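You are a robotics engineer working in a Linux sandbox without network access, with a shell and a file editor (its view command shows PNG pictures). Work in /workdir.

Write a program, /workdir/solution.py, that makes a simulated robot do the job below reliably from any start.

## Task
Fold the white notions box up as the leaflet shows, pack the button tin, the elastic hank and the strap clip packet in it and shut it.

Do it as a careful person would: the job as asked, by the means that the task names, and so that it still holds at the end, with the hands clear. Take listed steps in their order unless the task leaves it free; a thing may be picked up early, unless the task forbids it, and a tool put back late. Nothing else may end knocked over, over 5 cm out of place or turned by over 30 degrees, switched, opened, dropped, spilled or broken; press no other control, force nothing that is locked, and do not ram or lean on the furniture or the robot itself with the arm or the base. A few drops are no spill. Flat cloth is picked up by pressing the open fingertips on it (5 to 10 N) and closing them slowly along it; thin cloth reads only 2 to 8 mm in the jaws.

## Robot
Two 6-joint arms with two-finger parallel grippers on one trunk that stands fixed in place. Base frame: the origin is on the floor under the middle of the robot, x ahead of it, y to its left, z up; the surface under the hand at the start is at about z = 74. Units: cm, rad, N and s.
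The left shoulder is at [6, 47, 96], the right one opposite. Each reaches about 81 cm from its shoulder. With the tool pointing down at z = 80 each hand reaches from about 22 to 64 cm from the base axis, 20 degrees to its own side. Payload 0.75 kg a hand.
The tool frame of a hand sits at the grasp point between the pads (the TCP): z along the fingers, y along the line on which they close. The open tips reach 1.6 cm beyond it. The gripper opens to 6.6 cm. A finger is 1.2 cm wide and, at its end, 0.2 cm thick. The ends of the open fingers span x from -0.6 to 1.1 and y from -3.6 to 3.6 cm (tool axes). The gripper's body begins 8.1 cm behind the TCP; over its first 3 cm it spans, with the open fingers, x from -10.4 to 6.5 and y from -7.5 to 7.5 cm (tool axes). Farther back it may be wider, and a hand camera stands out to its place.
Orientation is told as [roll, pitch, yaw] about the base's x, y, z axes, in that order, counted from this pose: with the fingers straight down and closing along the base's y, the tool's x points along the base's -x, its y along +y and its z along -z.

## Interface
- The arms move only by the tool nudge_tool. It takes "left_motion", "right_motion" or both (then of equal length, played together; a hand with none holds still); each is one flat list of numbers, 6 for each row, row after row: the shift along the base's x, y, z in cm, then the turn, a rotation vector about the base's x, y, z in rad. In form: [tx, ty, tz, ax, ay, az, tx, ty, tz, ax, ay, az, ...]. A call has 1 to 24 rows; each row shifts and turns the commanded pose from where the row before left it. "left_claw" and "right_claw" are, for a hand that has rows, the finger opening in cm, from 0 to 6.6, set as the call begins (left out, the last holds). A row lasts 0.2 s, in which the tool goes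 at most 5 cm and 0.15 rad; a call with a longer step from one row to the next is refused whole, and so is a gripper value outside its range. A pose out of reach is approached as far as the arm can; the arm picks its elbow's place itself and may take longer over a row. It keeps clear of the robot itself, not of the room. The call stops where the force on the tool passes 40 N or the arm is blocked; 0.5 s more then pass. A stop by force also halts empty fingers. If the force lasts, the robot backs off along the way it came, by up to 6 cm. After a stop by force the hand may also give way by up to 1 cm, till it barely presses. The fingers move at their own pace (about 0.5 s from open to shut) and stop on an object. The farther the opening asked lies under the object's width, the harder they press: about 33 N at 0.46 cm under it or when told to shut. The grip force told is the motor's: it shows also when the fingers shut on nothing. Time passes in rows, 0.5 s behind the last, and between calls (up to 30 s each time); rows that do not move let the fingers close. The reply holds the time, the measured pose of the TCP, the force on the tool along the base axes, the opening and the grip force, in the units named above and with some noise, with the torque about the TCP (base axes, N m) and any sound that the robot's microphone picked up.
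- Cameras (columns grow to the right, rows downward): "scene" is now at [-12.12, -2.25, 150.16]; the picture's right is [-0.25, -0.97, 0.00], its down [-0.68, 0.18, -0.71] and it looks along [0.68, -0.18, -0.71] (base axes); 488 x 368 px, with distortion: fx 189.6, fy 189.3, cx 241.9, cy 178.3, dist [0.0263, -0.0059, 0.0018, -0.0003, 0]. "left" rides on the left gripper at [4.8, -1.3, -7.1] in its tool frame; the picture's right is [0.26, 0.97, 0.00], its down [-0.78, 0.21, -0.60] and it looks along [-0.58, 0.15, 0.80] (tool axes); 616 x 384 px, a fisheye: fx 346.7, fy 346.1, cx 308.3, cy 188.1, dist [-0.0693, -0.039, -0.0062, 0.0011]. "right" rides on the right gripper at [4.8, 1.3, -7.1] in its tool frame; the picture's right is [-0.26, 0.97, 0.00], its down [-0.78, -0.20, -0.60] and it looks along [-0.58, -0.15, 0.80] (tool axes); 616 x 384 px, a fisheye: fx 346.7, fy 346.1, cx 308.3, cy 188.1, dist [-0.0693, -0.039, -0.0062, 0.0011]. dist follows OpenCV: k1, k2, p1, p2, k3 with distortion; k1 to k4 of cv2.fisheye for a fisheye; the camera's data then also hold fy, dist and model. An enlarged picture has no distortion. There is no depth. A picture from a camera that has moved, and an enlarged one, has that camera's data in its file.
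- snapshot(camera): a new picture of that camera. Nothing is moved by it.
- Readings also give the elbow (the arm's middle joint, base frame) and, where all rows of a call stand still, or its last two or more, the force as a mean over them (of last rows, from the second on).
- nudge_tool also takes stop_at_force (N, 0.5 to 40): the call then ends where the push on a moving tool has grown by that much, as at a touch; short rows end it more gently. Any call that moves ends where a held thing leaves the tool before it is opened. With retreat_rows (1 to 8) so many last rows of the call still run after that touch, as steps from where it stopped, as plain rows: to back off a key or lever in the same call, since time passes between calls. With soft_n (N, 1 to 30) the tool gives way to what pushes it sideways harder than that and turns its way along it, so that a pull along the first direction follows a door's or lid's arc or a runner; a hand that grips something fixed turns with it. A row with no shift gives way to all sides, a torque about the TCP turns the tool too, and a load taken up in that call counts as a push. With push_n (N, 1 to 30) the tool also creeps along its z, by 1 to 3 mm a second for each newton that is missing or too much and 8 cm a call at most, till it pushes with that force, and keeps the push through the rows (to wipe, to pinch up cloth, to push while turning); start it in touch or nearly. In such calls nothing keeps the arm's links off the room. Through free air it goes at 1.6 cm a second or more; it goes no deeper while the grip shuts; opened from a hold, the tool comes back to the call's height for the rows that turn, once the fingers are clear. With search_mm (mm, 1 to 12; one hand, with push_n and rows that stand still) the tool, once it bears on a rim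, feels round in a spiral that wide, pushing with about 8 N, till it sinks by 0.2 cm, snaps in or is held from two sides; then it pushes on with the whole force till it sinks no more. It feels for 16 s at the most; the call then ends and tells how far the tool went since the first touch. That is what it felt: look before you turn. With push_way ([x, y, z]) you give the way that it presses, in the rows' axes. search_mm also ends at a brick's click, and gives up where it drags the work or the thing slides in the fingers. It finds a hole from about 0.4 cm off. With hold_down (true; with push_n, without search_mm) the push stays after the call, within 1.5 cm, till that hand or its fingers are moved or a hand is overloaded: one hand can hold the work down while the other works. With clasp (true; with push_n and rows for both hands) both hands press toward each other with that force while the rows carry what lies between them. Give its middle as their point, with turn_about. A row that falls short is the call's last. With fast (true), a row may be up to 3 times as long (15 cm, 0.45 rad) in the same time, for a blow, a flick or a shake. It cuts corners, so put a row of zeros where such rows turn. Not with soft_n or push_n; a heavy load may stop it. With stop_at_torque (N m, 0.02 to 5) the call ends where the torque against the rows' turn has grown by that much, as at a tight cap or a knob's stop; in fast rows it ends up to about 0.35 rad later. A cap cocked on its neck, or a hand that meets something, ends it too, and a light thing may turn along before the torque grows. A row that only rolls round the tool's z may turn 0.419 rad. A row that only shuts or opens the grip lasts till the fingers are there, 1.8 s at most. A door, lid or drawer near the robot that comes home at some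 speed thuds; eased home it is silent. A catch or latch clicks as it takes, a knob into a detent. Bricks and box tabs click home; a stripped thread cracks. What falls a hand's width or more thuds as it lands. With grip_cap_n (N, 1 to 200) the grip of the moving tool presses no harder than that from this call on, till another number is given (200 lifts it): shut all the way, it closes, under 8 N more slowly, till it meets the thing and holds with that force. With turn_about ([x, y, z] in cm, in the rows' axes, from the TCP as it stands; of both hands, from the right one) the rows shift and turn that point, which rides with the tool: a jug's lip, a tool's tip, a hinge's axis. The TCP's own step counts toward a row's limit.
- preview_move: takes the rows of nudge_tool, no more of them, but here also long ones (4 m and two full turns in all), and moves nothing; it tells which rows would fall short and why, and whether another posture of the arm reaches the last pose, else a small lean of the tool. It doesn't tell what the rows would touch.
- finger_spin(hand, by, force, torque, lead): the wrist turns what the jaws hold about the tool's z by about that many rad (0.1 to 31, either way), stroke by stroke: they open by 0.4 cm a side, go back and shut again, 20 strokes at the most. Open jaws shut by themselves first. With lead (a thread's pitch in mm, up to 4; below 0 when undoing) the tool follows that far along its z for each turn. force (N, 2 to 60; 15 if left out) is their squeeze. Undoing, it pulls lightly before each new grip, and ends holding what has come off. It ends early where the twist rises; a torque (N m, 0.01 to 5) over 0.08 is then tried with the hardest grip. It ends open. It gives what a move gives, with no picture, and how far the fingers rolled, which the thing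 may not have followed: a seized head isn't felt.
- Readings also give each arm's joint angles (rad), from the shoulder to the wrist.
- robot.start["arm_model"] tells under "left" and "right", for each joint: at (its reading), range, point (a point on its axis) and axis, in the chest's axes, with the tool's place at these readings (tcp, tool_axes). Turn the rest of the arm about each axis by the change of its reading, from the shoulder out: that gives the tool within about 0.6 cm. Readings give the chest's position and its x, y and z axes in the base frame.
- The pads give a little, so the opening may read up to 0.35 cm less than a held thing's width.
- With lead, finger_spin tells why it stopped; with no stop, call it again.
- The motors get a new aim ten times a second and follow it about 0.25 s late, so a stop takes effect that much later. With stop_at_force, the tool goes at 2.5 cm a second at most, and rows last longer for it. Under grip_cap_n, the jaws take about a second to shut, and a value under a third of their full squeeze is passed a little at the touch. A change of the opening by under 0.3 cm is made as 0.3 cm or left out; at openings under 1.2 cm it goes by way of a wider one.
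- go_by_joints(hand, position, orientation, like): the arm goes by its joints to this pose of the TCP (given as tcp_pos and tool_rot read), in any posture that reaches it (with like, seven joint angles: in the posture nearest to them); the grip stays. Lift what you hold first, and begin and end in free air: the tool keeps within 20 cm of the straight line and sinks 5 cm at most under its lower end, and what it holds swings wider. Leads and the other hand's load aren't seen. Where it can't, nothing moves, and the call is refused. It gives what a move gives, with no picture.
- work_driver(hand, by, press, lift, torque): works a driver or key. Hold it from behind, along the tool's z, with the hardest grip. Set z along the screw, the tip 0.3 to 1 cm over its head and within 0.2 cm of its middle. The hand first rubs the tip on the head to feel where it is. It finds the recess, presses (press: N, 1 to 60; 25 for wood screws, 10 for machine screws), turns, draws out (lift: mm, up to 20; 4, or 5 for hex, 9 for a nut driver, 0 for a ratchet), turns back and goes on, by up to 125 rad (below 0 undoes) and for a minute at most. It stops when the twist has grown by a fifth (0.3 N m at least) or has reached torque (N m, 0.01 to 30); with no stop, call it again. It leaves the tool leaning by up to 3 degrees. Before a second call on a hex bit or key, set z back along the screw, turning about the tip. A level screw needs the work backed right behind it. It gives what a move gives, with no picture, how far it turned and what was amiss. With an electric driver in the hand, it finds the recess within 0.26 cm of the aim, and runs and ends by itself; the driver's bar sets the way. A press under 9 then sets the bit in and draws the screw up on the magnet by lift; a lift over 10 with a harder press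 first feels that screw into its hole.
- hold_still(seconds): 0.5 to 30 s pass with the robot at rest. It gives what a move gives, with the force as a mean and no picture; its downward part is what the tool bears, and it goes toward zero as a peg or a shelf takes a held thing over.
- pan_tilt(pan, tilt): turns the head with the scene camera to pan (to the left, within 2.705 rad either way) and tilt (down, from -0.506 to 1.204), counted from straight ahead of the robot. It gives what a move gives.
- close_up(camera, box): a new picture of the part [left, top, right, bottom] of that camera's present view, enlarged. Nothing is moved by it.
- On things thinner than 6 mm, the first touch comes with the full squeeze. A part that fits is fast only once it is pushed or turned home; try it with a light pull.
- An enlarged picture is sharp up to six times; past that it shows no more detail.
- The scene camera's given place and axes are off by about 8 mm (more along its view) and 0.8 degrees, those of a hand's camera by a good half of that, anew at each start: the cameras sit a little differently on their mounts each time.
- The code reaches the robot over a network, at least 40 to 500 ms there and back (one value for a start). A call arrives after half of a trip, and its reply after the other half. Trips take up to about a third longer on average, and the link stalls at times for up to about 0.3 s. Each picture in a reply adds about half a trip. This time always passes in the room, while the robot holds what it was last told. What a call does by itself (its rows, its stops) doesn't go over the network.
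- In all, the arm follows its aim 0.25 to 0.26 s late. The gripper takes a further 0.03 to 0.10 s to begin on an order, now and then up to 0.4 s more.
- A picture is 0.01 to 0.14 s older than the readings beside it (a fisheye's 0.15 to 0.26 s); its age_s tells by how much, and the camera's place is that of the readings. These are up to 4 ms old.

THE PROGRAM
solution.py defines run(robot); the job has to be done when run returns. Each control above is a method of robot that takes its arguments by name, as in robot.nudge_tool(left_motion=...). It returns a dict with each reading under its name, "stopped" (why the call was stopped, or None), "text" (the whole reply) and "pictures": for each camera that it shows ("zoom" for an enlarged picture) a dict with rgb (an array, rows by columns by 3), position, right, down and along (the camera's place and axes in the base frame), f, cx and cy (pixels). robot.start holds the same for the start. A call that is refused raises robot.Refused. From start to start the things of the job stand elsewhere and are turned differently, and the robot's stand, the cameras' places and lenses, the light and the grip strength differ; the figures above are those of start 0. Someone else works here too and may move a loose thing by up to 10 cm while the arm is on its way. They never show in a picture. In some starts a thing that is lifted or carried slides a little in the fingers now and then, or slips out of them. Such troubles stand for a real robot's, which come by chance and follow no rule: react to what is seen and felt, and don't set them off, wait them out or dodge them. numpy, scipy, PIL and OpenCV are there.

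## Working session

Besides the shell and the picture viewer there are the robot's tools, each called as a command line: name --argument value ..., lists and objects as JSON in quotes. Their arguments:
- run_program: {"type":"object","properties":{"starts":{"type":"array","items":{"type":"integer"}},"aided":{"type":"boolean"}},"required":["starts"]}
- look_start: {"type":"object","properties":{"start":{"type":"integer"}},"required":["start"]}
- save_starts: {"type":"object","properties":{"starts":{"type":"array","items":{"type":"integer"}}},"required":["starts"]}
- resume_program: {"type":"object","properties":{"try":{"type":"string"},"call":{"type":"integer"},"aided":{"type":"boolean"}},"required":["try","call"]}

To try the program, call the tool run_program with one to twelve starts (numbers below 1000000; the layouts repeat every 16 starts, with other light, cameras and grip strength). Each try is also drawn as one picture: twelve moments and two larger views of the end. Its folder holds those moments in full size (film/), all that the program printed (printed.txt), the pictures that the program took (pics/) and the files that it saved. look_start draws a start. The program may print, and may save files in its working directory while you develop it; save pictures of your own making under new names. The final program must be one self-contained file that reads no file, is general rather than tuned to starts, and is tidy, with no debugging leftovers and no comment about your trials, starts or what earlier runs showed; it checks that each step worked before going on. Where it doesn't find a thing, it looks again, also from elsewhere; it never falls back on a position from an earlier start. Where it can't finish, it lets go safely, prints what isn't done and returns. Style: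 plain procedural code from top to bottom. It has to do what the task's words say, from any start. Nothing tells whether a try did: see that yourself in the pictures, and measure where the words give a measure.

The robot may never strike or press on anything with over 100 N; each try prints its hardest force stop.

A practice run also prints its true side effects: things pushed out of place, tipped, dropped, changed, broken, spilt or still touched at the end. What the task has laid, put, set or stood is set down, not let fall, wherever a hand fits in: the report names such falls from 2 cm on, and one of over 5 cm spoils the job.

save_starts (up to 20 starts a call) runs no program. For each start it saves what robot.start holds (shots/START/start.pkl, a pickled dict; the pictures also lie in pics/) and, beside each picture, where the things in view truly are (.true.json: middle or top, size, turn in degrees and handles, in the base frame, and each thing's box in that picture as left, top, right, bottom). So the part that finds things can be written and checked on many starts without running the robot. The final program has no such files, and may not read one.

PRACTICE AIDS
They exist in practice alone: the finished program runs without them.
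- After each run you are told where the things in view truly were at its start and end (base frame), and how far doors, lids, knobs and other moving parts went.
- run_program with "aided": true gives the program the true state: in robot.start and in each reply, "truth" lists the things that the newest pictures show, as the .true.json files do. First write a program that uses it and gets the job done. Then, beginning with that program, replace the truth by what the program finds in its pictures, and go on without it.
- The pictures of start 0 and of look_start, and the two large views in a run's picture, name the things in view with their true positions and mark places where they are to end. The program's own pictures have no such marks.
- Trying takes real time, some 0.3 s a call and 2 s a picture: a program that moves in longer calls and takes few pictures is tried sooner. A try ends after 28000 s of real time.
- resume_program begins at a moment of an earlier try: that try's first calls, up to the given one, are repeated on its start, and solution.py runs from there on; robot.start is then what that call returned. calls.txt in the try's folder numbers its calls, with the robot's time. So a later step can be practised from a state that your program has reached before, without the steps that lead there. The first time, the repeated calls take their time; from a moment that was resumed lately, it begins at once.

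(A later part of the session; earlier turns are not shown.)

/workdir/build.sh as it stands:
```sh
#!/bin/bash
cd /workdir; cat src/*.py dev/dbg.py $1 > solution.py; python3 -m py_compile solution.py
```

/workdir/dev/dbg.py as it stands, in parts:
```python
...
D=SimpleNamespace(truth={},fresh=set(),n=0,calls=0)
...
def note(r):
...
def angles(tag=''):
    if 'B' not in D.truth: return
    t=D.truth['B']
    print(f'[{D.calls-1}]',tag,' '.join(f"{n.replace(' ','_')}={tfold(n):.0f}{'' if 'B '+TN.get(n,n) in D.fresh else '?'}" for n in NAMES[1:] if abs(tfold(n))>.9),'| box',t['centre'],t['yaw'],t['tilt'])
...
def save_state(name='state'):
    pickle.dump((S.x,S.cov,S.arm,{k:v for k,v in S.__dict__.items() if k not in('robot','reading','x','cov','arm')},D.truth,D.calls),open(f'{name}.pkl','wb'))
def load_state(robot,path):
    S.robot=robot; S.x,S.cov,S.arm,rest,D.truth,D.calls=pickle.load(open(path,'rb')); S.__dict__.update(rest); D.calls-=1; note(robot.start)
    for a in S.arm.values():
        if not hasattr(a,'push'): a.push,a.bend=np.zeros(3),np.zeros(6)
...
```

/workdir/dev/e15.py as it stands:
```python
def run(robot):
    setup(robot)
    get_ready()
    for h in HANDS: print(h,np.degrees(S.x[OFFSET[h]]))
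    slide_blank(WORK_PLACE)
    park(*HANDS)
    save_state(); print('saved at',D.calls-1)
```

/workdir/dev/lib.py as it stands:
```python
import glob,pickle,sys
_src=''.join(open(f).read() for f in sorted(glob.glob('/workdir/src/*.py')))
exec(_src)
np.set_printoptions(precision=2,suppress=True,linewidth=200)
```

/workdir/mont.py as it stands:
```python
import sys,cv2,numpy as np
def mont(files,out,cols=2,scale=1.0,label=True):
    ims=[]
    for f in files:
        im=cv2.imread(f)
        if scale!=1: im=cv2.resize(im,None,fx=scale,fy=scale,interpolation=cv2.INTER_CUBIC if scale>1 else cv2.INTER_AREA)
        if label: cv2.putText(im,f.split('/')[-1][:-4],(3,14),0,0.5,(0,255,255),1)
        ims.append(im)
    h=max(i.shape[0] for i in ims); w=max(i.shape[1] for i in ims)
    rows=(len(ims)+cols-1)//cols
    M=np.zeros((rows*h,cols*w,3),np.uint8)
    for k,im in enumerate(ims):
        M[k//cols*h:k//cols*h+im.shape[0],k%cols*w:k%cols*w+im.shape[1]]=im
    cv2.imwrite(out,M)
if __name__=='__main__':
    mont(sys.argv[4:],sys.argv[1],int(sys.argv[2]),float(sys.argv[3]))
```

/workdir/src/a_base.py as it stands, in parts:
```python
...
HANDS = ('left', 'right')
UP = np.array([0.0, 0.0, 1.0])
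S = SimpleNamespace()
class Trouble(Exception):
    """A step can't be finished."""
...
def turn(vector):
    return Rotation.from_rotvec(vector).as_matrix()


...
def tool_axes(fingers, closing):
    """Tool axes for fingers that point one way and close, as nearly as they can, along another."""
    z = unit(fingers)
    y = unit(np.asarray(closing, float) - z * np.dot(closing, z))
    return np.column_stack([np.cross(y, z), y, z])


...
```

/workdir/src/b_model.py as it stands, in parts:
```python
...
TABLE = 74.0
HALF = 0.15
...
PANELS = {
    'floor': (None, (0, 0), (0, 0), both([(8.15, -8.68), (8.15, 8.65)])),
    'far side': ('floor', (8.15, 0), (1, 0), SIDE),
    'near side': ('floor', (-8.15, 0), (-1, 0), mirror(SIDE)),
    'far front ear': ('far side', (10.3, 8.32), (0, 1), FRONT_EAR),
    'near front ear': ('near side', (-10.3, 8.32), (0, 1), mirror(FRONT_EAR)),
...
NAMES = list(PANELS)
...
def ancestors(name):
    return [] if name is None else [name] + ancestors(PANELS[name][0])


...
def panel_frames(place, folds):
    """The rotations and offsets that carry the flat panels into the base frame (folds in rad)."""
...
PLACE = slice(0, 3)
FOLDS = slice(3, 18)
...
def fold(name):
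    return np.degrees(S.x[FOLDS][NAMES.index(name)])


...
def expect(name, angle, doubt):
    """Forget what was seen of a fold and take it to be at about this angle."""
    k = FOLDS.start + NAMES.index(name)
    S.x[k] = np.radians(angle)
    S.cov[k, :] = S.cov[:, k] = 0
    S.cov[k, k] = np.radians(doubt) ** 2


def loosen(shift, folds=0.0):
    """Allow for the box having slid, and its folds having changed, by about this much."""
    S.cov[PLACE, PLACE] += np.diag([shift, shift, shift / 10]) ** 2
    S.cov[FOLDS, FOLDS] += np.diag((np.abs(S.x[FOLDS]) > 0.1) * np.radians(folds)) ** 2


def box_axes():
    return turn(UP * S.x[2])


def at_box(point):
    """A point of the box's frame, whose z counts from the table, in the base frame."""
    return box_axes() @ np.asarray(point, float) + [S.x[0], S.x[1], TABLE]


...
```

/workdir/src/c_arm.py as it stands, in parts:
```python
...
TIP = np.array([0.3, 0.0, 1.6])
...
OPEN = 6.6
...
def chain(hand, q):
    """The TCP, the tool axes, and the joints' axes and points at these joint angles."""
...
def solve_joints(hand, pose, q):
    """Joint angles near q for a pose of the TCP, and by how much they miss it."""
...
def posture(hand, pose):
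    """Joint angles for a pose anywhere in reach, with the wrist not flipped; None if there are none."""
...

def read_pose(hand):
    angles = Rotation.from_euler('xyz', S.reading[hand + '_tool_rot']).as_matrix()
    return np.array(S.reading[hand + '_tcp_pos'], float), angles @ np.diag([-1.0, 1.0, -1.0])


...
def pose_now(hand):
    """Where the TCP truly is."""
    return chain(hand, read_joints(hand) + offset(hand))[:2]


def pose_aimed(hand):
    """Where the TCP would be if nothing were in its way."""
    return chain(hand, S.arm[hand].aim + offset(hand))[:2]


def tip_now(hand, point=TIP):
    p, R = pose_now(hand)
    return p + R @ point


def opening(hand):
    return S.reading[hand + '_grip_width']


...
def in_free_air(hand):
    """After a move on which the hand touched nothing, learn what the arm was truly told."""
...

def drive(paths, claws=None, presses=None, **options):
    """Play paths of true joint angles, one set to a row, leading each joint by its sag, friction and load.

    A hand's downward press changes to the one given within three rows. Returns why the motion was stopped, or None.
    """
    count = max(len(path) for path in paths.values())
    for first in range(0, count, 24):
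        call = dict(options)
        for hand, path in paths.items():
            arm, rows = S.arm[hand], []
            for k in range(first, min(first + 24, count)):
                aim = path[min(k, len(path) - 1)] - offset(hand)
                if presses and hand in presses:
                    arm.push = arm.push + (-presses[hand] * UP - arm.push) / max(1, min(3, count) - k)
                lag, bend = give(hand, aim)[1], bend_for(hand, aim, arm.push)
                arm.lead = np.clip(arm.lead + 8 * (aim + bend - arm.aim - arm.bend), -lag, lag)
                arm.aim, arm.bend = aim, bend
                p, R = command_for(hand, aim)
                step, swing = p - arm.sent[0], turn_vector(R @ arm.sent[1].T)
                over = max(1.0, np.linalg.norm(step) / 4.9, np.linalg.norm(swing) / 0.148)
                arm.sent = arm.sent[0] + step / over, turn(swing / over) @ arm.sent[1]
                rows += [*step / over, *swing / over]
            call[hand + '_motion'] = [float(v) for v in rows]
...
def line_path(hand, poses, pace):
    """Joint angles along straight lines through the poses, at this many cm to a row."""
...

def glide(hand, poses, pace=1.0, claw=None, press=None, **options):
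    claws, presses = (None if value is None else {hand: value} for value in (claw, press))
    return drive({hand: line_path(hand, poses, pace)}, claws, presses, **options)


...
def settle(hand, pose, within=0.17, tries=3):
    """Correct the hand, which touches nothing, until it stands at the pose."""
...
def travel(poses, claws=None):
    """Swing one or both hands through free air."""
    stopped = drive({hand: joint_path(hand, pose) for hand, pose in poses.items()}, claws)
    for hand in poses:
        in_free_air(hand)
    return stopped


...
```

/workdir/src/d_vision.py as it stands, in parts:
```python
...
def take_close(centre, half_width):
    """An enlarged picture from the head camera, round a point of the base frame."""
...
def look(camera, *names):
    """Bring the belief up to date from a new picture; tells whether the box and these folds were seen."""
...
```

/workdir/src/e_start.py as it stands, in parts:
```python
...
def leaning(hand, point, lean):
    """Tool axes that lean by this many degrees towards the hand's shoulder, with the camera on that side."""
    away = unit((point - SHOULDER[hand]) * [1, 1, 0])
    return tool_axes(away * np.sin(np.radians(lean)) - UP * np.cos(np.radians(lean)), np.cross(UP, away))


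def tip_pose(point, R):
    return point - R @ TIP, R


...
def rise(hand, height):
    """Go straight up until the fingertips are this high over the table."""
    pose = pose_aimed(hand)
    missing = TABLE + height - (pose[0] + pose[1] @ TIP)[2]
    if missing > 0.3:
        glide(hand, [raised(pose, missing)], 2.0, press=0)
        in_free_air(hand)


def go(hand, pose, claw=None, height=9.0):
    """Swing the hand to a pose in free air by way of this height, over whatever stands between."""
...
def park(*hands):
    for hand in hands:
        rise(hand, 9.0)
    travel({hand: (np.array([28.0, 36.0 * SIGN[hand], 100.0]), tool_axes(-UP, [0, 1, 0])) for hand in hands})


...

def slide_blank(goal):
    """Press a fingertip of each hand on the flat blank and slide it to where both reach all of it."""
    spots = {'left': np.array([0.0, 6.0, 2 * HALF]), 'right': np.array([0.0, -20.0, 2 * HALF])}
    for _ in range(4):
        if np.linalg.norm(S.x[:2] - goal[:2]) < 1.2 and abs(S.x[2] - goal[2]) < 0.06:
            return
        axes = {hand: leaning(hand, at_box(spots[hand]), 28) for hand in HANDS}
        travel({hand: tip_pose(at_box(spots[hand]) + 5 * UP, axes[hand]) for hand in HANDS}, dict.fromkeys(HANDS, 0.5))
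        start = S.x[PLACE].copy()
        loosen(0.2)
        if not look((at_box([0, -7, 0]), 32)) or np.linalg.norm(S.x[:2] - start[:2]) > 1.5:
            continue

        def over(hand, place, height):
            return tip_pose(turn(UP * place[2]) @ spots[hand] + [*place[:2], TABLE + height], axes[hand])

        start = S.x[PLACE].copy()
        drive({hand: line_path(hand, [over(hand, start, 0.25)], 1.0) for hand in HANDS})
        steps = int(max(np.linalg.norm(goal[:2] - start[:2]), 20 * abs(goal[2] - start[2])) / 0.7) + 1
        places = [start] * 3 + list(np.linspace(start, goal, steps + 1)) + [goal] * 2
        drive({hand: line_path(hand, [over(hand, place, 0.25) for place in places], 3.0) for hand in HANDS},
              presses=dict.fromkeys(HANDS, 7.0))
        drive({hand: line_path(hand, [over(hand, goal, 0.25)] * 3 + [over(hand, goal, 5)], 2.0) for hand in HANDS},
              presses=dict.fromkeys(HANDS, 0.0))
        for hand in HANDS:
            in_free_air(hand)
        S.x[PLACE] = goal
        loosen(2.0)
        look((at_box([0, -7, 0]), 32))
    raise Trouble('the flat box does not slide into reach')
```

run_program --starts '[10,5]' --aided true

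```text
start 10: the program ran to its end; ended at 68 s after 47 calls; force stops 0; side effects: none; picture: runs/029_start10/film.png
truly, at the start (base frame, cm): white notions box middle [40.4, 8.5, 74.1], turned 180.0 degrees; button tin middle [33.7, 36.0, 75.0], turned -88.0 degrees; white notions box inside top [40.4, 8.3, 74.3], turned 180.0 degrees; elastic hank middle [44.0, 38.2, 74.9], turned -96.0 degrees; strap clip packet middle [42.7, -33.1, 75.0], turned -77.0 degrees; white notions box inner wall middle [40.4, 24.2, 74.1], turned to 0.0 degrees (shut 90.0, open 0.0); white notions box wall top middle [40.4, 21.8, 74.1], turned to -0.0 degrees (shut 90.0, open 0.0); white notions box front wall middle [40.4, 19.3, 74.1], turned to -0.0 degrees (shut 90.0, open 0.0); white notions box right front ear middle [30.1, 19.5, 74.1], turned to -0.0 degrees (shut 90.0, open 0.0); white notions box left front ear middle [50.7, 19.5, 74.1], turned to -0.0 degrees (shut 90.0, open 0.0); white notions box right back ear middle [30.1, -2.3, 74.1], turned to 0.0 degrees (shut 90.0, open 0.0); white notions box right side middle [30.1, 8.5, 74.1], turned to 0.0 degrees (shut 90.0, open 0.0); white notions box right lid wing middle [31.0, -12.9, 74.1], turned to 0.0 degrees (shut 90.0, open 0.0); white notions box back wall middle [40.4, -2.4, 74.1], turned to -0.0 degrees (shut 90.0, open 0.0); white notions box lid middle [40.4, -12.7, 74.1], turned to 0.0 degrees (shut 90.0, open 0.0); white notions box left side middle [50.7, 8.4, 74.1], turned to 0.0 degrees (shut 90.0, open 0.0)
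truly, at the end (base frame, cm): white notions box middle [38.7, 4.1, 74.2], turned 179.0 degrees; button tin middle [33.7, 36.0, 75.0], turned -88.0 degrees; white notions box inside top [38.7, 3.9, 74.3], turned 179.0 degrees; elastic hank middle [44.0, 38.2, 74.9], turned -96.0 degrees; strap clip packet middle [42.7, -33.1, 75.0], turned -77.0 degrees; white notions box lid flap middle [38.0, -26.9, 74.2], turned to 0.2 degrees (shut 90.0, open 0.0); white notions box right lid wing middle [28.9, -17.1, 74.2], turned to 0.2 degrees (shut 90.0, open 0.0); white notions box inner wall middle [39.1, 19.9, 74.2], turned to -0.0 degrees (shut 90.0, open 0.0); white notions box right front ear middle [28.7, 15.4, 74.2], turned to 0.0 degrees (shut 90.0, open 0.0); white notions box lid middle [38.2, -17.0, 74.1], turned to 0.0 degrees (shut 90.0, open 0.0); white notions box wall top middle [39.0, 17.4, 74.2], turned to -0.0 degrees (shut 90.0, open 0.0); white notions box front wall middle [39.0, 14.9, 74.2], turned to 0.0 degrees (shut 90.0, open 0.0); white notions box left lid wing middle [47.6, -17.5, 74.2], turned to 0.2 degrees (shut 90.0, open 0.0); white notions box right back ear middle [28.2, -6.4, 74.2], turned to 0.0 degrees (shut 90.0, open 0.0); white notions box left front ear middle [49.3, 14.9, 74.2], turned to 0.0 degrees (shut 90.0, open 0.0); white notions box back wall middle [38.5, -6.7, 74.2], turned to -0.0 degrees (shut 90.0, open 0.0)
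truly, parts that move: white notions box inner wall turns from 90 (shut) to 0 (open) degrees: 0 at the start, 0 to 0 on the way, -0 at the end; white notions box wall top turns from 90 (shut) to 0 (open) degrees: -0 at the start, -0 to -0 on the way, -0 at the end; white notions box front wall turns from 90 (shut) to 0 (open) degrees: -0 at the start, -0 to -0 on the way, 0 at the end; white notions box right front ear turns from 90 (shut) to 0 (open) degrees: -0 at the start, -0 to -0 on the way, 0 at the end; white notions box left front ear turns from 90 (shut) to 0 (open) degrees: -0 at the start, -0 to -0 on the way, 0 at the end; white notions box right back ear turns from 90 (shut) to 0 (open) degrees: 0 at the start, 0 to 0 on the way, 0 at the end; white notions box right side turns from 90 (shut) to 0 (open) degrees: 0 at the start, 0 to 0.1 on the way, 0.1 at the end; white notions box right lid wing turns from 90 (shut) to 0 (open) degrees: 0 at the start, 0 to 0.2 on the way, 0.2 at the end
[4] fit  scene share 0.99 n 589 sur 2.2 place [38.31  8.11] -0.1 
      truth [40.4, 8.5] 0.0 
[7] fit  left share 0.99 n 265 sur 2.9 place [39.34  7.77] -0.5 
      truth [40.4, 8.5] 0.0 
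[9] fit  left share 1.00 n 280 sur 1.4 place [39.66  7.96] -0.7 
      truth [40.4, 8.5] 0.0 
[11] fit  left share 0.99 n 234 sur 1.3 place [39.83  8.13] -0.9 
      truth [40.4, 8.5] 0.0 
[13] fit  left share 1.00 n 210 sur 0.8 place [39.98  8.23] -1.0 
      truth [40.4, 8.5] 0.0 
[18] fit  right share 0.99 n 298 sur 1.3 place [40.29  8.52] -0.6 
      truth [40.4, 8.5] 0.0 
[20] fit  right share 0.98 n 255 sur 3.2 place [40.36  8.59] -0.5 
      truth [40.4, 8.5] 0.0 
[22] fit  right share 0.99 n 239 sur 1.2 place [40.38  8.59] -0.4 
      truth [40.4, 8.5] 0.0 
[24] fit  right share 1.00 n 324 sur 1.4 place [40.41  8.56] -0.3 
      truth [40.4, 8.5] 0.0 
left [ 2.86  0.26  0.4  -6.9  -2.88  0.37]
right [-0.38 -0.34  0.36  1.74 -0.78  3.67]
[28] fit  scene share 1.00 n 427 sur 0.4 place [40.4   8.56] -0.3 
      truth [40.4, 8.5] 0.0 
[32] fit  scene share 1.00 n 412 sur 1.1 place [39.32  4.99] -1.5 
      truth [39.3, 4.8] -1.0 
[34] fit  scene share 0.99 n 425 sur 0.3 place [39.31  4.99] -1.5 
      truth [39.3, 4.8] -1.0 
[38] fit  scene share 1.00 n 412 sur 0.7 place [38.88  4.34] -1.5 
      truth [38.9, 4.2] -1.0 
[40] fit  scene share 1.00 n 423 sur 0.2 place [38.87  4.34] -1.5 
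      truth [38.9, 4.2] -1.0 
[44] fit  scene share 1.00 n 413 sur 0.6 place [38.73  4.24] -1.5 
      truth [38.7, 4.1] -1.0 
saved at 47

start 5: the program crashed; ended at 87 s after 50 calls; force stops 0; side effects: notions box lid is still touched; picture: runs/029_start5/film.png
truly, at the start (base frame, cm): white notions box middle [43.3, -1.1, 74.1], turned 147.0 degrees; button tin middle [33.3, 27.3, 75.0], turned -81.0 degrees; white notions box inside top [43.2, -1.3, 74.3], turned 147.0 degrees; elastic hank middle [47.2, 28.3, 74.9], turned -91.0 degrees; strap clip packet middle [45.1, -40.9, 75.0], turned -66.0 degrees; white notions box lid middle [31.9, -18.9, 74.1], turned to 0.0 degrees (shut 90.0, open 0.0); white notions box back wall middle [37.5, -10.2, 74.1], turned to -0.0 degrees (shut 90.0, open 0.0); white notions box right front ear middle [40.6, 13.7, 74.1], turned to -0.0 degrees (shut 90.0, open 0.0); white notions box right side middle [34.6, 4.4, 74.1], turned to 0.0 degrees (shut 90.0, open 0.0); white notions box right lid wing middle [23.9, -14.1, 74.1], turned to 0.0 degrees (shut 90.0, open 0.0); white notions box right back ear middle [28.8, -4.6, 74.1], turned to 0.0 degrees (shut 90.0, open 0.0); white notions box left lid wing middle [39.6, -24.2, 74.1], turned to 0.0 degrees (shut 90.0, open 0.0); white notions box left back ear middle [46.2, -15.7, 74.1], turned to 0.0 degrees (shut 90.0, open 0.0); white notions box lid flap middle [26.6, -27.2, 74.1], turned to 0.0 degrees (shut 90.0, open 0.0); white notions box front wall middle [49.2, 8.0, 74.1], turned to -0.0 degrees (shut 90.0, open 0.0); white notions box wall top middle [50.5, 10.1, 74.1], turned to 0.0 degrees (shut 90.0, open 0.0)
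truly, at the end (base frame, cm): white notions box middle [41.5, 3.7, 74.2], turned 172.0 degrees; button tin middle [33.3, 27.3, 75.0], turned -81.0 degrees; white notions box inside top [41.5, 3.5, 74.3], turned 172.0 degrees; strap clip packet middle [45.1, -40.9, 75.0], turned -66.0 degrees; white notions box lid middle [38.6, -17.3, 74.1], turned to 0.0 degrees (shut 90.0, open 0.0); white notions box front wall middle [43.0, 14.4, 74.2], turned to 0.0 degrees (shut 90.0, open 0.0); white notions box right front ear middle [32.8, 16.0, 74.2], turned to 0.0 degrees (shut 90.0, open 0.0); white notions box right side middle [31.3, 5.1, 74.2], turned to 0.1 degrees (shut 90.0, open 0.0); white notions box wall top middle [43.3, 16.8, 74.2], turned to -0.0 degrees (shut 90.0, open 0.0); white notions box right lid wing middle [29.3, -16.3, 74.2], turned to 0.2 degrees (shut 90.0, open 0.0); white notions box back wall middle [40.0, -7.1, 74.1], turned to -0.0 degrees (shut 90.0, open 0.0); white notions box left lid wing middle [47.8, -18.8, 74.2], turned to 0.2 degrees (shut 90.0, open 0.0); white notions box lid flap middle [37.2, -27.0, 74.2], turned to 0.1 degrees (shut 90.0, open 0.0); white notions box inner wall middle [43.7, 19.3, 74.2], turned to -0.0 degrees (shut 90.0, open 0.0); white notions box right back ear middle [29.8, -5.6, 74.2], turned to 0.0 degrees (shut 90.0, open 0.0); white notions box left back ear middle [50.2, -8.4, 74.2], turned to 0.2 degrees (shut 90.0, open 0.0)
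truly, parts that move: white notions box lid turns from 90 (shut) to 0 (open) degrees: 0 at the start, 0 to 0.1 on the way, 0 at the end; white notions box back wall turns from 90 (shut) to 0 (open) degrees: -0 at the start, -0.1 to -0 on the way, -0 at the end; white notions box right front ear turns from 90 (shut) to 0 (open) degrees: -0 at the start, -0 to -0 on the way, 0 at the end; white notions box right side turns from 90 (shut) to 0 (open) degrees: 0 at the start, 0 to 0.1 on the way, 0.1 at the end; white notions box right lid wing turns from 90 (shut) to 0 (open) degrees: 0 at the start, 0 to 0.2 on the way, 0.2 at the end; white notions box right back ear turns from 90 (shut) to 0 (open) degrees: 0 at the start, 0 to 0 on the way, 0 at the end; white notions box left lid wing turns from 90 (shut) to 0 (open) degrees: 0 at the start, 0 to 0.2 on the way, 0.2 at the end; white notions box left back ear turns from 90 (shut) to 0 (open) degrees: 0 at the start, 0 to 0.2 on the way, 0.2 at the end
.3, -1.1] -33.0 
[20] fit  right share 1.00 n 271 sur 0.9 place [42.7  -1.12] -33.0 
      truth [43.3, -1.1] -33.0 
[22] fit  right share 0.99 n 189 sur 1.0 place [42.67 -1.13] -33.0 
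      truth [43.3, -1.1] -33.0 
[24] fit  right share 0.99 n 263 sur 1.2 place [42.65 -1.15] -33.1 
      truth [43.3, -1.1] -33.0 
left [ 1.5   0.05  0.47 -2.82 -0.5  -0.83]
right [-0.8  -0.13  0.28  2.41  1.57 -0.92]
[28] fit  scene share 0.89 n 393 sur 0.2 place [42.63 -1.14] -33.0 
      truth [43.3, -1.1] -33.0 
[32] fit  scene share 0.99 n 370 sur 2.7 place [42.35  2.89] -17.3 
      truth [43.0, 2.9] -17.0 
   TEXT right hand out of reach, approached as far as the arm can: row 4 (row 4: the arm can't take that pose from this posture; short by 0.9 cm and 0.052 rad)
[34] fit  scene share 1.00 n 437 sur 0.3 place [42.36  2.89] -17.3 
      truth [43.0, 2.9] -17.0 
   TEXT right hand out of reach, approached as far as the arm can: row 5 (row 5: the arm can't take that pose from this posture; short by 1.4 cm and 0.0 rad)
[38] fit  scene share 1.00 n 361 sur 1.8 place [40.87  3.48] -11.0 
      truth [41.5, 3.5] -11.0 
   TEXT right hand out of reach, approached as far as the arm can: row 1 (row 1: the arm can't take that pose from this posture; short by 1.9 cm and 0.052 rad)
[40] fit  scene share 1.00 n 403 sur 0.2 place [40.86  3.48] -11.0 
      truth [41.5, 3.5] -11.0 
   TEXT right hand out of reach, approached as far as the arm can: row 5 (row 5: the arm can't take that pose from this posture; short by 1.3 cm and 0.0 rad)
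[44] fit  scene share 0.99 n 337 sur 1.6 place [40.64  3.75] -9.4 
      truth [41.3, 3.8] -9.0 
[46] fit  scene share 1.00 n 413 sur 0.2 place [40.64  3.74] -9.4 
      truth [41.3, 3.8] -9.0 
   TEXT right hand out of reach, approached as far as the arm can: row 4 (row 4: the arm can't take that pose from this posture; short by 0.6 cm and 0.017 rad)
[50] fit  scene share 0.99 n 324 sur 1.6 place [40.85  3.63] -8.3 
      truth [41.5, 3.7] -8.0 
Traceback (most recent call last):
  File "solution.py", line 978, in run
    slide_blank(WORK_PLACE)
    ~~~~~~~~~~~^^^^^^^^^^^^
  File "solution.py", line 892, in slide_blank
    raise Trouble('the flat box does not slide into reach')
<run_path>.Trouble: the flat box does not slide into reach
```

```bash
cd /workdir; cat > dev/t1.py <<'E'
exec(open('/workdir/dev/lib.py').read())
d=pickle.load(open('/workdir/runs/029_start5/fit_040.pkl','rb')); pic,(S.x,S.cov),S.arm=d[:3]
for h in HANDS:
    print(h,S.arm[h].range.T, S.arm[h].aim, S.arm[h].sent[0], S.arm[h].at)
    p,R,ax,pts=chain(h,S.arm[h].aim); print(p,R,pts)
E
python3 dev/t1.py; ls runs/029_start5/film; python3 mont.py tmp/m.png 2 1 runs/029_start5/ov_040_scene.jpg runs/029_start5/ov_050_scene.jpg $(ls runs/029_start5/film/* | tail -2)
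```

```text
left [[-3.05 -1.82  0.03 -3.05 -1.83 -3.05]
 [ 3.05  1.22  3.11  3.05  2.2   3.05]] [ 0.82  0.54  1.87 -0.05  0.26  0.16] [41.77 10.14 80.67] [0.89 0.22 1.36 0.   1.58 0.89]
[40.2  10.76 78.86] [[-0.68  0.66  0.32]
 [ 0.57  0.75 -0.33]
 [-0.46 -0.04 -0.89]] [[  6.01  46.99  91.19]
 [  6.01  46.99  96.  ]
 [ 19.96  32.06 118.76]
 [ 29.16  22.2  103.99]
 [ 33.76  17.28  96.61]
 [ 37.13  13.86  87.3 ]]
right [[-3.05 -1.82  0.03 -3.05 -1.83 -3.05]
 [ 3.05  1.22  3.11  3.05  2.2   3.05]] [ 0.77  0.43  2.13 -0.08 -0.01  0.02] [ 37.93 -15.4   81.16] [ 0.9   0.25  1.3  -0.    1.61  0.9 ]
[ 38.63 -15.63  78.78] [[-0.56 -0.73  0.4 ]
 [-0.62  0.68  0.38]
 [-0.55 -0.03 -0.84]] [[  6.01 -47.01  91.2 ]
 [  6.01 -47.01  96.  ]
 [ 19.02 -34.51 120.7 ]
 [ 26.82 -27.01 103.88]
 [ 30.73 -23.25  95.48]
 [ 34.87 -19.26  86.72]]
00_0s.png
01_4s.png
02_18s.png
03_24s.png
04_29s.png
05_38s.png
06_50s.png
07_55s.png
08_63s.png
09_69s.png
10_82s.png
11_87s.png
```

View /workdir/tmp/m.png

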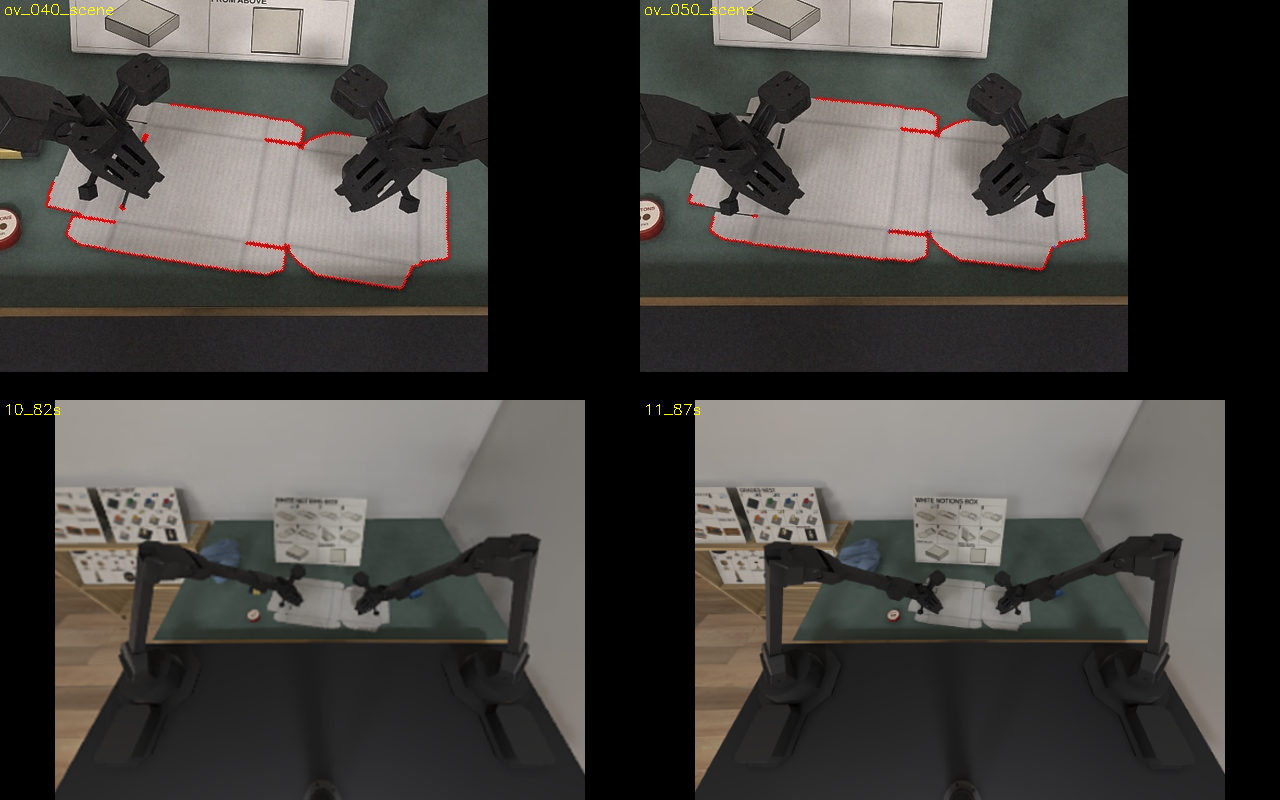

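```bash
cd /workdir; python3 - <<'E'
s=open('src/c_arm.py').read()
s=s.replace("def drive(paths, claws=None, presses=None, **options):","def drive(paths, claws=None, pushes=None, **options):")
s=s.replace("A hand's downward press changes to the one given within three rows. Returns why the motion was stopped, or None.","A hand's push changes to the force given within three rows. Returns why the motion was stopped, or None.")
s=s.replace("""                if presses and hand in presses:
                    arm.push = arm.push + (-presses[hand] * UP - arm.push) / max(1, min(3, count) - k)
""","""                if pushes and hand in pushes:
                    arm.push = arm.push + (pushes[hand] - arm.push) / max(1, min(3, count) - k)
""")
s=s.replace("""def glide(hand, poses, pace=1.0, claw=None, press=None, **options):
    claws, presses = (None if value is None else {hand: value} for value in (claw, press))
    return drive({hand: line_path(hand, poses, pace)}, claws, presses, **options)
""","""def glide(hand, poses, pace=1.0, claw=None, push=None, **options):
    claws, pushes = (None if value is None else {hand: value} for value in (claw, push))
    return drive({hand: line_path(hand, poses, pace)}, claws, pushes, **options)
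""")
s=s.replace('''def read_pose(hand):''','''def ease(hand, poses):
    """The least margin, in rad, that the poses leave to a stretched arm, a straight wrist and the joints' ends."""
    low, high = S.arm[hand].range.T
    q, least = posture(hand, poses[0]), 0.5
    if q is None:
        return -1.0
    for pose in poses:
        q, miss = solve_joints(hand, pose, q)
        least = min(least, q[2] - 0.25, abs(q[4]) - 0.1, (q - low).min(), (high - q).min(), 0.5 - 10 * miss)
    return least


def easiest(hand, choices, poses_for):
    """The choice whose poses the arm takes most easily; the earlier choices are preferred."""
    return choices[int(np.argmax([ease(hand, poses_for(c)) - 0.02 * k for k, c in enumerate(choices)]))]


def read_pose(hand):''')
open('src/c_arm.py','w').write(s)
s=open('src/e_start.py').read()
s=s.replace("2.0, press=0)","2.0, push=0)")
s=s.replace('''    """Tool axes that lean by this many degrees towards the hand's shoulder, with the camera on that side."""''','''    """Tool axes that lean by this many degrees towards the hand's shoulder, with the wrist not rolled."""''')
a=s.index('def slide_blank')
s=s[:a]+'''def slide_blank(goal):
    """Press a fingertip of each hand on the flat blank and slide it to where both reach all of it."""
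    spots = {'left': np.array([0.0, 6.0, 0.0]), 'right': np.array([0.0, -20.0, 0.0])}

    def spot(hand, place):
        return turn(UP * place[2]) @ spots[hand] + [*place[:2], TABLE + 2 * HALF]

    def paths(points, pace):
        return {hand: line_path(hand, [tip_pose(p, axes[hand]) for p in points[hand]], pace) for hand in HANDS}

    for _ in range(5):
        start = S.x[PLACE].copy()
        if np.linalg.norm(start[:2] - goal[:2]) < 1.0 and abs(start[2] - goal[2]) < 0.06:
            return
        axes = {hand: easiest(hand, [leaning(hand, spot(hand, start), lean) for lean in (0, 8, 16, 24, 32)],
                              lambda R: [tip_pose(spot(hand, place), R) for place in (start, goal)]) for hand in HANDS}
        travel({hand: tip_pose(spot(hand, start) + 5 * UP, axes[hand]) for hand in HANDS}, dict.fromkeys(HANDS, 0.0))
        loosen(0.2)
        if not look((at_box([0, -7, 0]), 32)) or np.linalg.norm(S.x[:2] - start[:2]) > 1.5:
            continue
        start = S.x[PLACE].copy()
        steps = int(max(np.linalg.norm(goal[:2] - start[:2]), 20 * abs(goal[2] - start[2])) / 0.7) + 2
        drive(paths({hand: [spot(hand, start)] for hand in HANDS}, 1.0))
        drive(paths({hand: [spot(hand, p) for p in [start] * 2 + list(np.linspace(start, goal, steps))]
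                     for hand in HANDS}, 3.0), pushes=dict.fromkeys(HANDS, -5 * UP))
        for _ in range(2):
            aimed = {hand: pose_aimed(hand)[0] + axes[hand] @ TIP for hand in HANDS}
            drive(paths({hand: [aimed[hand] + (spot(hand, goal) - tip_now(hand)) * [1, 1, 0]] for hand in HANDS}, 0.5))
        drive(paths({hand: [spot(hand, goal)] * 2 + [spot(hand, goal) + 5 * UP] for hand in HANDS}, 1.5),
              pushes=dict.fromkeys(HANDS, 0))
        for hand in HANDS:
            in_free_air(hand)
        S.x[PLACE] = goal
        loosen(2.0)
        look((at_box([0, -7, 0]), 32))
    raise Trouble('the flat box does not slide into reach')
'''
open('src/e_start.py','w').write(s)
E
./build.sh dev/e15.py
```

```text
(no output)
```

run_program --starts '[10]' --aided true

```text
start 10: the program ran to its end; ended at 64 s after 45 calls; force stops 0; side effects: none; picture: runs/030_start10/film.png
truly, at the start (base frame, cm): white notions box middle [40.4, 8.5, 74.1], turned 180.0 degrees; button tin middle [33.7, 36.0, 75.0], turned -88.0 degrees; white notions box inside top [40.4, 8.3, 74.3], turned 180.0 degrees; elastic hank middle [44.0, 38.2, 74.9], turned -96.0 degrees; strap clip packet middle [42.7, -33.1, 75.0], turned -77.0 degrees; white notions box inner wall middle [40.4, 24.2, 74.1], turned to 0.0 degrees (shut 90.0, open 0.0); white notions box wall top middle [40.4, 21.8, 74.1], turned to -0.0 degrees (shut 90.0, open 0.0); white notions box front wall middle [40.4, 19.3, 74.1], turned to -0.0 degrees (shut 90.0, open 0.0); white notions box right front ear middle [30.1, 19.5, 74.1], turned to -0.0 degrees (shut 90.0, open 0.0); white notions box left front ear middle [50.7, 19.5, 74.1], turned to -0.0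 degrees (shut 90.0, open 0.0); white notions box right back ear middle [30.1, -2.3, 74.1], turned to 0.0 degrees (shut 90.0, open 0.0); white notions box right side middle [30.1, 8.5, 74.1], turned to 0.0 degrees (shut 90.0, open 0.0); white notions box right lid wing middle [31.0, -12.9, 74.1], turned to 0.0 degrees (shut 90.0, open 0.0); white notions box back wall middle [40.4, -2.4, 74.1], turned to -0.0 degrees (shut 90.0, open 0.0); white notions box lid middle [40.4, -12.7, 74.1], turned to 0.0 degrees (shut 90.0, open 0.0); white notions box left side middle [50.7, 8.4, 74.1], turned to 0.0 degrees (shut 90.0, open 0.0)
truly, at the end (base frame, cm): white notions box middle [38.4, 3.5, 74.2], turned -180.0 degrees; button tin middle [33.7, 36.0, 75.0], turned -88.0 degrees; white notions box inside top [38.4, 3.3, 74.3], turned -180.0 degrees; elastic hank middle [44.0, 38.2, 74.9], turned -96.0 degrees; strap clip packet middle [42.7, -33.1, 75.0], turned -77.0 degrees; white notions box lid flap middle [38.4, -27.5, 74.2], turned to 0.1 degrees (shut 90.0, open 0.0); white notions box right lid wing middle [29.1, -17.9, 74.2], turned to 0.1 degrees (shut 90.0, open 0.0); white notions box inner wall middle [38.4, 19.3, 74.2], turned to -0.0 degrees (shut 90.0, open 0.0); white notions box lid middle [38.4, -17.6, 74.1], turned to 0.0 degrees (shut 90.0, open 0.0); white notions box right front ear middle [28.1, 14.5, 74.2], turned to 0.0 degrees (shut 90.0, open 0.0); white notions box wall top middle [38.4, 16.8, 74.2], turned to -0.0 degrees (shut 90.0, open 0.0); white notions box front wall middle [38.4, 14.3, 74.2], turned to 0.0 degrees (shut 90.0, open 0.0); white notions box left lid wing middle [47.8, -17.9, 74.2], turned to 0.1 degrees (shut 90.0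, open 0.0); white notions box right back ear middle [28.1, -7.3, 74.2], turned to 0.0 degrees (shut 90.0, open 0.0); white notions box left front ear middle [48.7, 14.6, 74.2], turned to 0.0 degrees (shut 90.0, open 0.0); white notions box back wall middle [38.4, -7.3, 74.2], turned to -0.0 degrees (shut 90.0, open 0.0)
truly, parts that move: white notions box inner wall turns from 90 (shut) to 0 (open) degrees: 0 at the start, 0 to 0 on the way, -0 at the end; white notions box wall top turns from 90 (shut) to 0 (open) degrees: -0 at the start, -0 to -0 on the way, -0 at the end; white notions box front wall turns from 90 (shut) to 0 (open) degrees: -0 at the start, -0 to -0 on the way, 0 at the end; white notions box right front ear turns from 90 (shut) to 0 (open) degrees: -0 at the start, -0 to -0 on the way, 0 at the end; white notions box left front ear turns from 90 (shut) to 0 (open) degrees: -0 at the start, -0 to -0 on the way, 0 at the end; white notions box right back ear turns from 90 (shut) to 0 (open) degrees: 0 at the start, 0 to 0 on the way, 0 at the end; white notions box right side turns from 90 (shut) to 0 (open) degrees: 0 at the start, 0 to 0.1 on the way, 0.1 at the end; white notions box right lid wing turns from 90 (shut) to 0 (open) degrees: 0 at the start, 0 to 0.1 on the way, 0.1 at the end
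[4] fit  scene share 0.99 n 589 sur 2.2 place [38.31  8.11] -0.1 
      truth [40.4, 8.5] 0.0 
[7] fit  left share 1.00 n 268 sur 2.9 place [39.34  7.75] -0.5 
      truth [40.4, 8.5] 0.0 
[9] fit  left share 1.00 n 282 sur 1.9 place [39.69  7.96] -0.7 
      truth [40.4, 8.5] 0.0 
[11] fit  left share 1.00 n 231 sur 1.4 place [39.85  8.11] -0.9 
      truth [40.4, 8.5] 0.0 
[13] fit  left share 1.00 n 211 sur 1.3 place [40.02  8.21] -1.0 
      truth [40.4, 8.5] 0.0 
[18] fit  right share 0.99 n 298 sur 1.3 place [40.34  8.5 ] -0.6 
      truth [40.4, 8.5] 0.0 
[20] fit  right share 0.99 n 258 sur 3.1 place [40.38  8.53] -0.5 
      truth [40.4, 8.5] 0.0 
[22] fit  right share 0.99 n 239 sur 1.1 place [40.42  8.54] -0.4 
      truth [40.4, 8.5] 0.0 
[24] fit  right share 1.00 n 325 sur 1.2 place [40.45  8.54] -0.4 
      truth [40.4, 8.5] 0.0 
left [ 2.85  0.18  0.45 -6.86 -2.86  0.21]
right [-0.4  -0.28  0.32  1.71 -0.71  3.8 ]
[28] fit  scene share 1.00 n 432 sur 0.4 place [40.44  8.55] -0.4 
      truth [40.4, 8.5] 0.0 
[34] fit  scene share 1.00 n 443 sur 0.9 place [39.04  4.52] -0.4 
      truth [39.0, 4.4] 0.0 
[36] fit  scene share 1.00 n 434 sur 0.4 place [39.04  4.52] -0.4 
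      truth [39.0, 4.4] 0.0 
[42] fit  scene share 1.00 n 432 sur 0.4 place [38.42  3.65] -0.2 
      truth [38.4, 3.5] -360.0 
saved at 45
```

```bash
cd /workdir; cat > src/f_crease.py <<'E'
# ---------------------------------------------------------------- creasing with one hand

KEPT = 0.6
MOST_ROLL = 36.0


def frames_now():
    return panel_frames(S.x[PLACE], S.x[FOLDS])


def on_panel(name, point):
    """Where a point of the flat blank, given with its height over the card's middle, now is."""
    Rs, ts = frames_now()
    return Rs[NAMES.index(name)] @ np.asarray(point, float) + ts[NAMES.index(name)]


def section(job):
    """Where the hand meets a crease, on the table, and the level way out across it."""
    point = at_box([*job.at, 0])
    return point, box_axes() @ np.r_[PANELS[job.name][2], 0.0]


def chord(job):
    """How far the edge that is pushed lies from the crease, and at what angle."""
    point, out = section(job)
    edge = on_panel(job.edge_on, np.r_[job.at + job.reach * np.array(PANELS[job.name][2]), 0.0]) - point - HALF * UP
    return np.linalg.norm(edge), np.degrees(np.arctan2(edge[2], edge @ out))


def edge_at(length, angle):
    """A panel's outer corner in the section across its crease: outwards and up from the table."""
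    c, s = np.cos(np.radians(angle)), np.sin(np.radians(angle))
    return np.array([length * c + HALF * s, HALF + length * s - HALF * c])


def gap_for(length, inward, roll, angle):
    """The opening at which the outer finger holds a panel at this angle, by its face or else by its tip."""
    way, face, flat = (np.array([np.cos(a), np.sin(a)]) for a in np.radians([roll, roll - 5, angle - 90]))
    inner = np.array([-inward, 2 * HALF]) + 0.1 * way
    if angle < 85 + roll:
        return (edge_at(length, angle) - inner) @ face / (way @ face)
    return (HALF - (inner - [0, HALF]) @ flat) / (way @ flat)


def crease_pose(job, inward, height, roll, width):
    """The pose with the inner fingertip this far inside the crease and the hand rolled inwards about it."""
    point, out = section(job)
    closing = box_axes() @ np.r_[job.closing, 0.0]
    R = turn(np.cross(out, UP) * np.radians(roll)) @ tool_axes(-UP, closing) @ turn([0, np.radians(job.pitch), 0])
    corner = [TIP[0] - 0.5 * np.sign(job.pitch), -np.sign(closing @ out) * (width / 2 + 0.1), TIP[2]]
    return point - inward * out + height * UP - R @ corner, R


def work(hand, poses, pace=1.0, claw=None, push=None, **options):
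    """Glide on the card. Card that slips from between the fingers is no reason to stop."""
    stopped = glide(hand, poses, pace, claw, push, **options)
    if stopped and 'left the tool' in stopped:
        stopped = glide(hand, poses[-1:] * 2, pace, claw, push, **options)
    return stopped


def stroke(job, goal):
    """Hold the card down with one fingertip and fold the panel towards the goal with the other.

    The fingers pinch the panel's edge and the hand rolls inwards; a panel that then stands steeply enough is folded
    further by shutting them. Returns the angle that this should have reached.
    """
    hand, (length, start) = job.hand, chord(job)
    inward = min(length + 0.3, 6.15 - edge_at(length, start)[0])
    first_roll = -2.5 if start < 8 else 0.0
    lean_on = -15 * UP - 4 * section(job)[1]

    def pose(roll, width, height=2 * HALF):
        return crease_pose(job, inward, height, roll, width)

    def rolled(angle):
        span = edge_at(length, angle) + [inward, -2 * HALF]
        width = np.sqrt(span @ span - up_finger ** 2)
        return np.degrees(np.arctan2(span[1], span[0]) - np.arctan2(up_finger, width)), width

    up_finger = (edge_at(length, start) + [inward, -2 * HALF]) @ [-np.sin(np.radians(first_roll)), 1]
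    up_finger = min(up_finger, 2.2)
    angle = max(a for a in np.arange(start, max(start + 1, min(goal, 110))) if a == start or rolled(a)[0] < MOST_ROLL)
    roll, width = rolled(angle)
    work(hand, [pose(first_roll, OPEN, 5.0), pose(first_roll, OPEN, 1.2)], 1.5, OPEN)
    in_free_air(hand)
    settle(hand, pose(first_roll, OPEN, 1.2))
    work(hand, [pose(first_roll, OPEN)], 0.6)
    work(hand, [pose(first_roll, OPEN)] * 3, push=-15 * UP)
    trace(job,'down')
    work(hand, [pose(first_roll, rolled(start)[1])] * 3, 1.0, width - 0.6, lean_on, grip_cap_n=20)
    trace(job,f'pinch plan a={inward:.1f} {start:.0f}->{angle:.0f} roll {roll:.0f} w {width:.2f}')
    work(hand, [pose(*step) for step in np.linspace((first_roll, opening(hand)), (roll, width - 0.2), 8)], 3.0)
    trace(job,'rolled')
    if goal > angle + 8 and angle - roll > 42:
        angle, width = goal, gap_for(length, inward, roll, goal)
        steps = np.linspace(opening(hand), width, max(2, int((opening(hand) - width) / 0.5)))
        work(hand, [pose(roll, w) for w in steps[1:]] + [pose(roll, width)] * 2, 3.0, width - 0.1)
        trace(job,f'shut {width:.2f}')
    note(S.robot.hold_still(seconds=12 if angle > 60 else 3))
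    trace(job,'held',True)
    width = opening(hand)
    if width < 3.5:
        width += 1.5
        work(hand, [pose(roll, width)], 3.0, width, -10 * UP)
    width = min(OPEN, width + 1.5)
    work(hand, [pose(roll - 10, width)], 3.0, width, -7 * UP)
    work(hand, [pose(first_roll, OPEN)], 3.0, OPEN, -4 * UP)
    trace(job,'open')
    work(hand, [pose(first_roll, OPEN)] * 2 + [pose(first_roll, OPEN, 5.5)], 1.5, push=0)
    in_free_air(hand)
    return angle


def look_at_crease(job, *names):
    """See a crease from over it or, failing that, from higher up or from the head."""
    for height, roll in ((5.5, 0), (10.0, 12), (15.0, -8)):
        if height > 6:
            work(job.hand, [crease_pose(job, 2.0, height, roll, OPEN)], 2.0)
        if look(job.hand, *names):
            return
    raise Trouble(f'the {job.name} is not to be seen')


def crease(job, least, goal):
    """Fold a panel so far beyond upright that it springs back to no less than the least angle."""
    job.pitch = 0
    job.pitch = easiest(job.hand, [0, -8, 8, -16, 16, -24, 24], lambda pitch: [
        crease_pose(SimpleNamespace(**{**vars(job), 'pitch': pitch}), inward, 0.3, roll, width)
        for inward, roll, width in ((2.0, -2.5, OPEN), (3.0, MOST_ROLL / 2, 5.0), (4.0, MOST_ROLL, 2.0))])
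    names = ancestors(job.edge_on)[:ancestors(job.edge_on).index(job.name) + 1]
    go(job.hand, crease_pose(job, 2.0, 5.5, 0, OPEN), OPEN)
    loosen(0.3)
    look_at_crease(job)
    for _ in range(8):
        start = chord(job)[1]
        if start >= least:
            return
        reached = stroke(job, goal)
        gain = max(0.0, min(0.5 * reached, start + 35) - start)
        for name in names:
            expect(name, fold(name) + gain / len(names), 12)
        loosen(0.7)
        look_at_crease(job, *names)
        if reached == goal and chord(job)[1] < start + 4:
            goal += 8
    raise Trouble(f'the {job.name} does not stay folded')


def crease_job(hand, name, at, reach, closing, edge_on=None):
    """The hand meets the crease at this point and closes this way; the edge that it pushes lies that far out."""
    return SimpleNamespace(hand=hand, name=name, at=np.array(at), reach=reach, closing=closing, edge_on=edge_on or name)
E
cat >> dev/dbg.py <<'E'
D.peek=False
def trace(job,tag,pk=False):
    h=job.hand; w=opening(h); p,R=pose_now(h); point,out=section(job); sd=-np.sign(R[:,1]@out)
    def sec(s):
        v=p+R@[.3-.5*np.sign(job.pitch),s*w/2,1.6]-point; return f'({v@out:.2f},{v[2]:.2f})'
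    print(f'[{D.calls-1}]',tag,'in',sec(sd),'out',sec(-sd),'w',w,'grip',S.reading[h+'_grasp_force'],'F',np.array(S.reading[h+'_force']).round(0),'pitch',job.pitch)
    if pk or D.peek: take_close(point,16); angles()
E
cat > dev/e16.py <<'E'
def run(robot):
    load_state(robot,'/workdir/runs/030_start10/state.pkl')
    crease(crease_job('left','near side',(-8.15,4),4.2,(1,0)),82,148)
    crease(crease_job('left','far side',(8.15,4),4.2,(1,0)),82,148)
    park('left')
    save_state(); print('saved at',D.calls-1)
E
./build.sh dev/e16.py
cat > last.sh <<'E'
#!/bin/bash
cd /workdir; cat $(ls -d runs/*|tail -1)/printed.txt | cut -c1-${1:-200}
E
chmod +x last.sh
```

```text
(no output)
```

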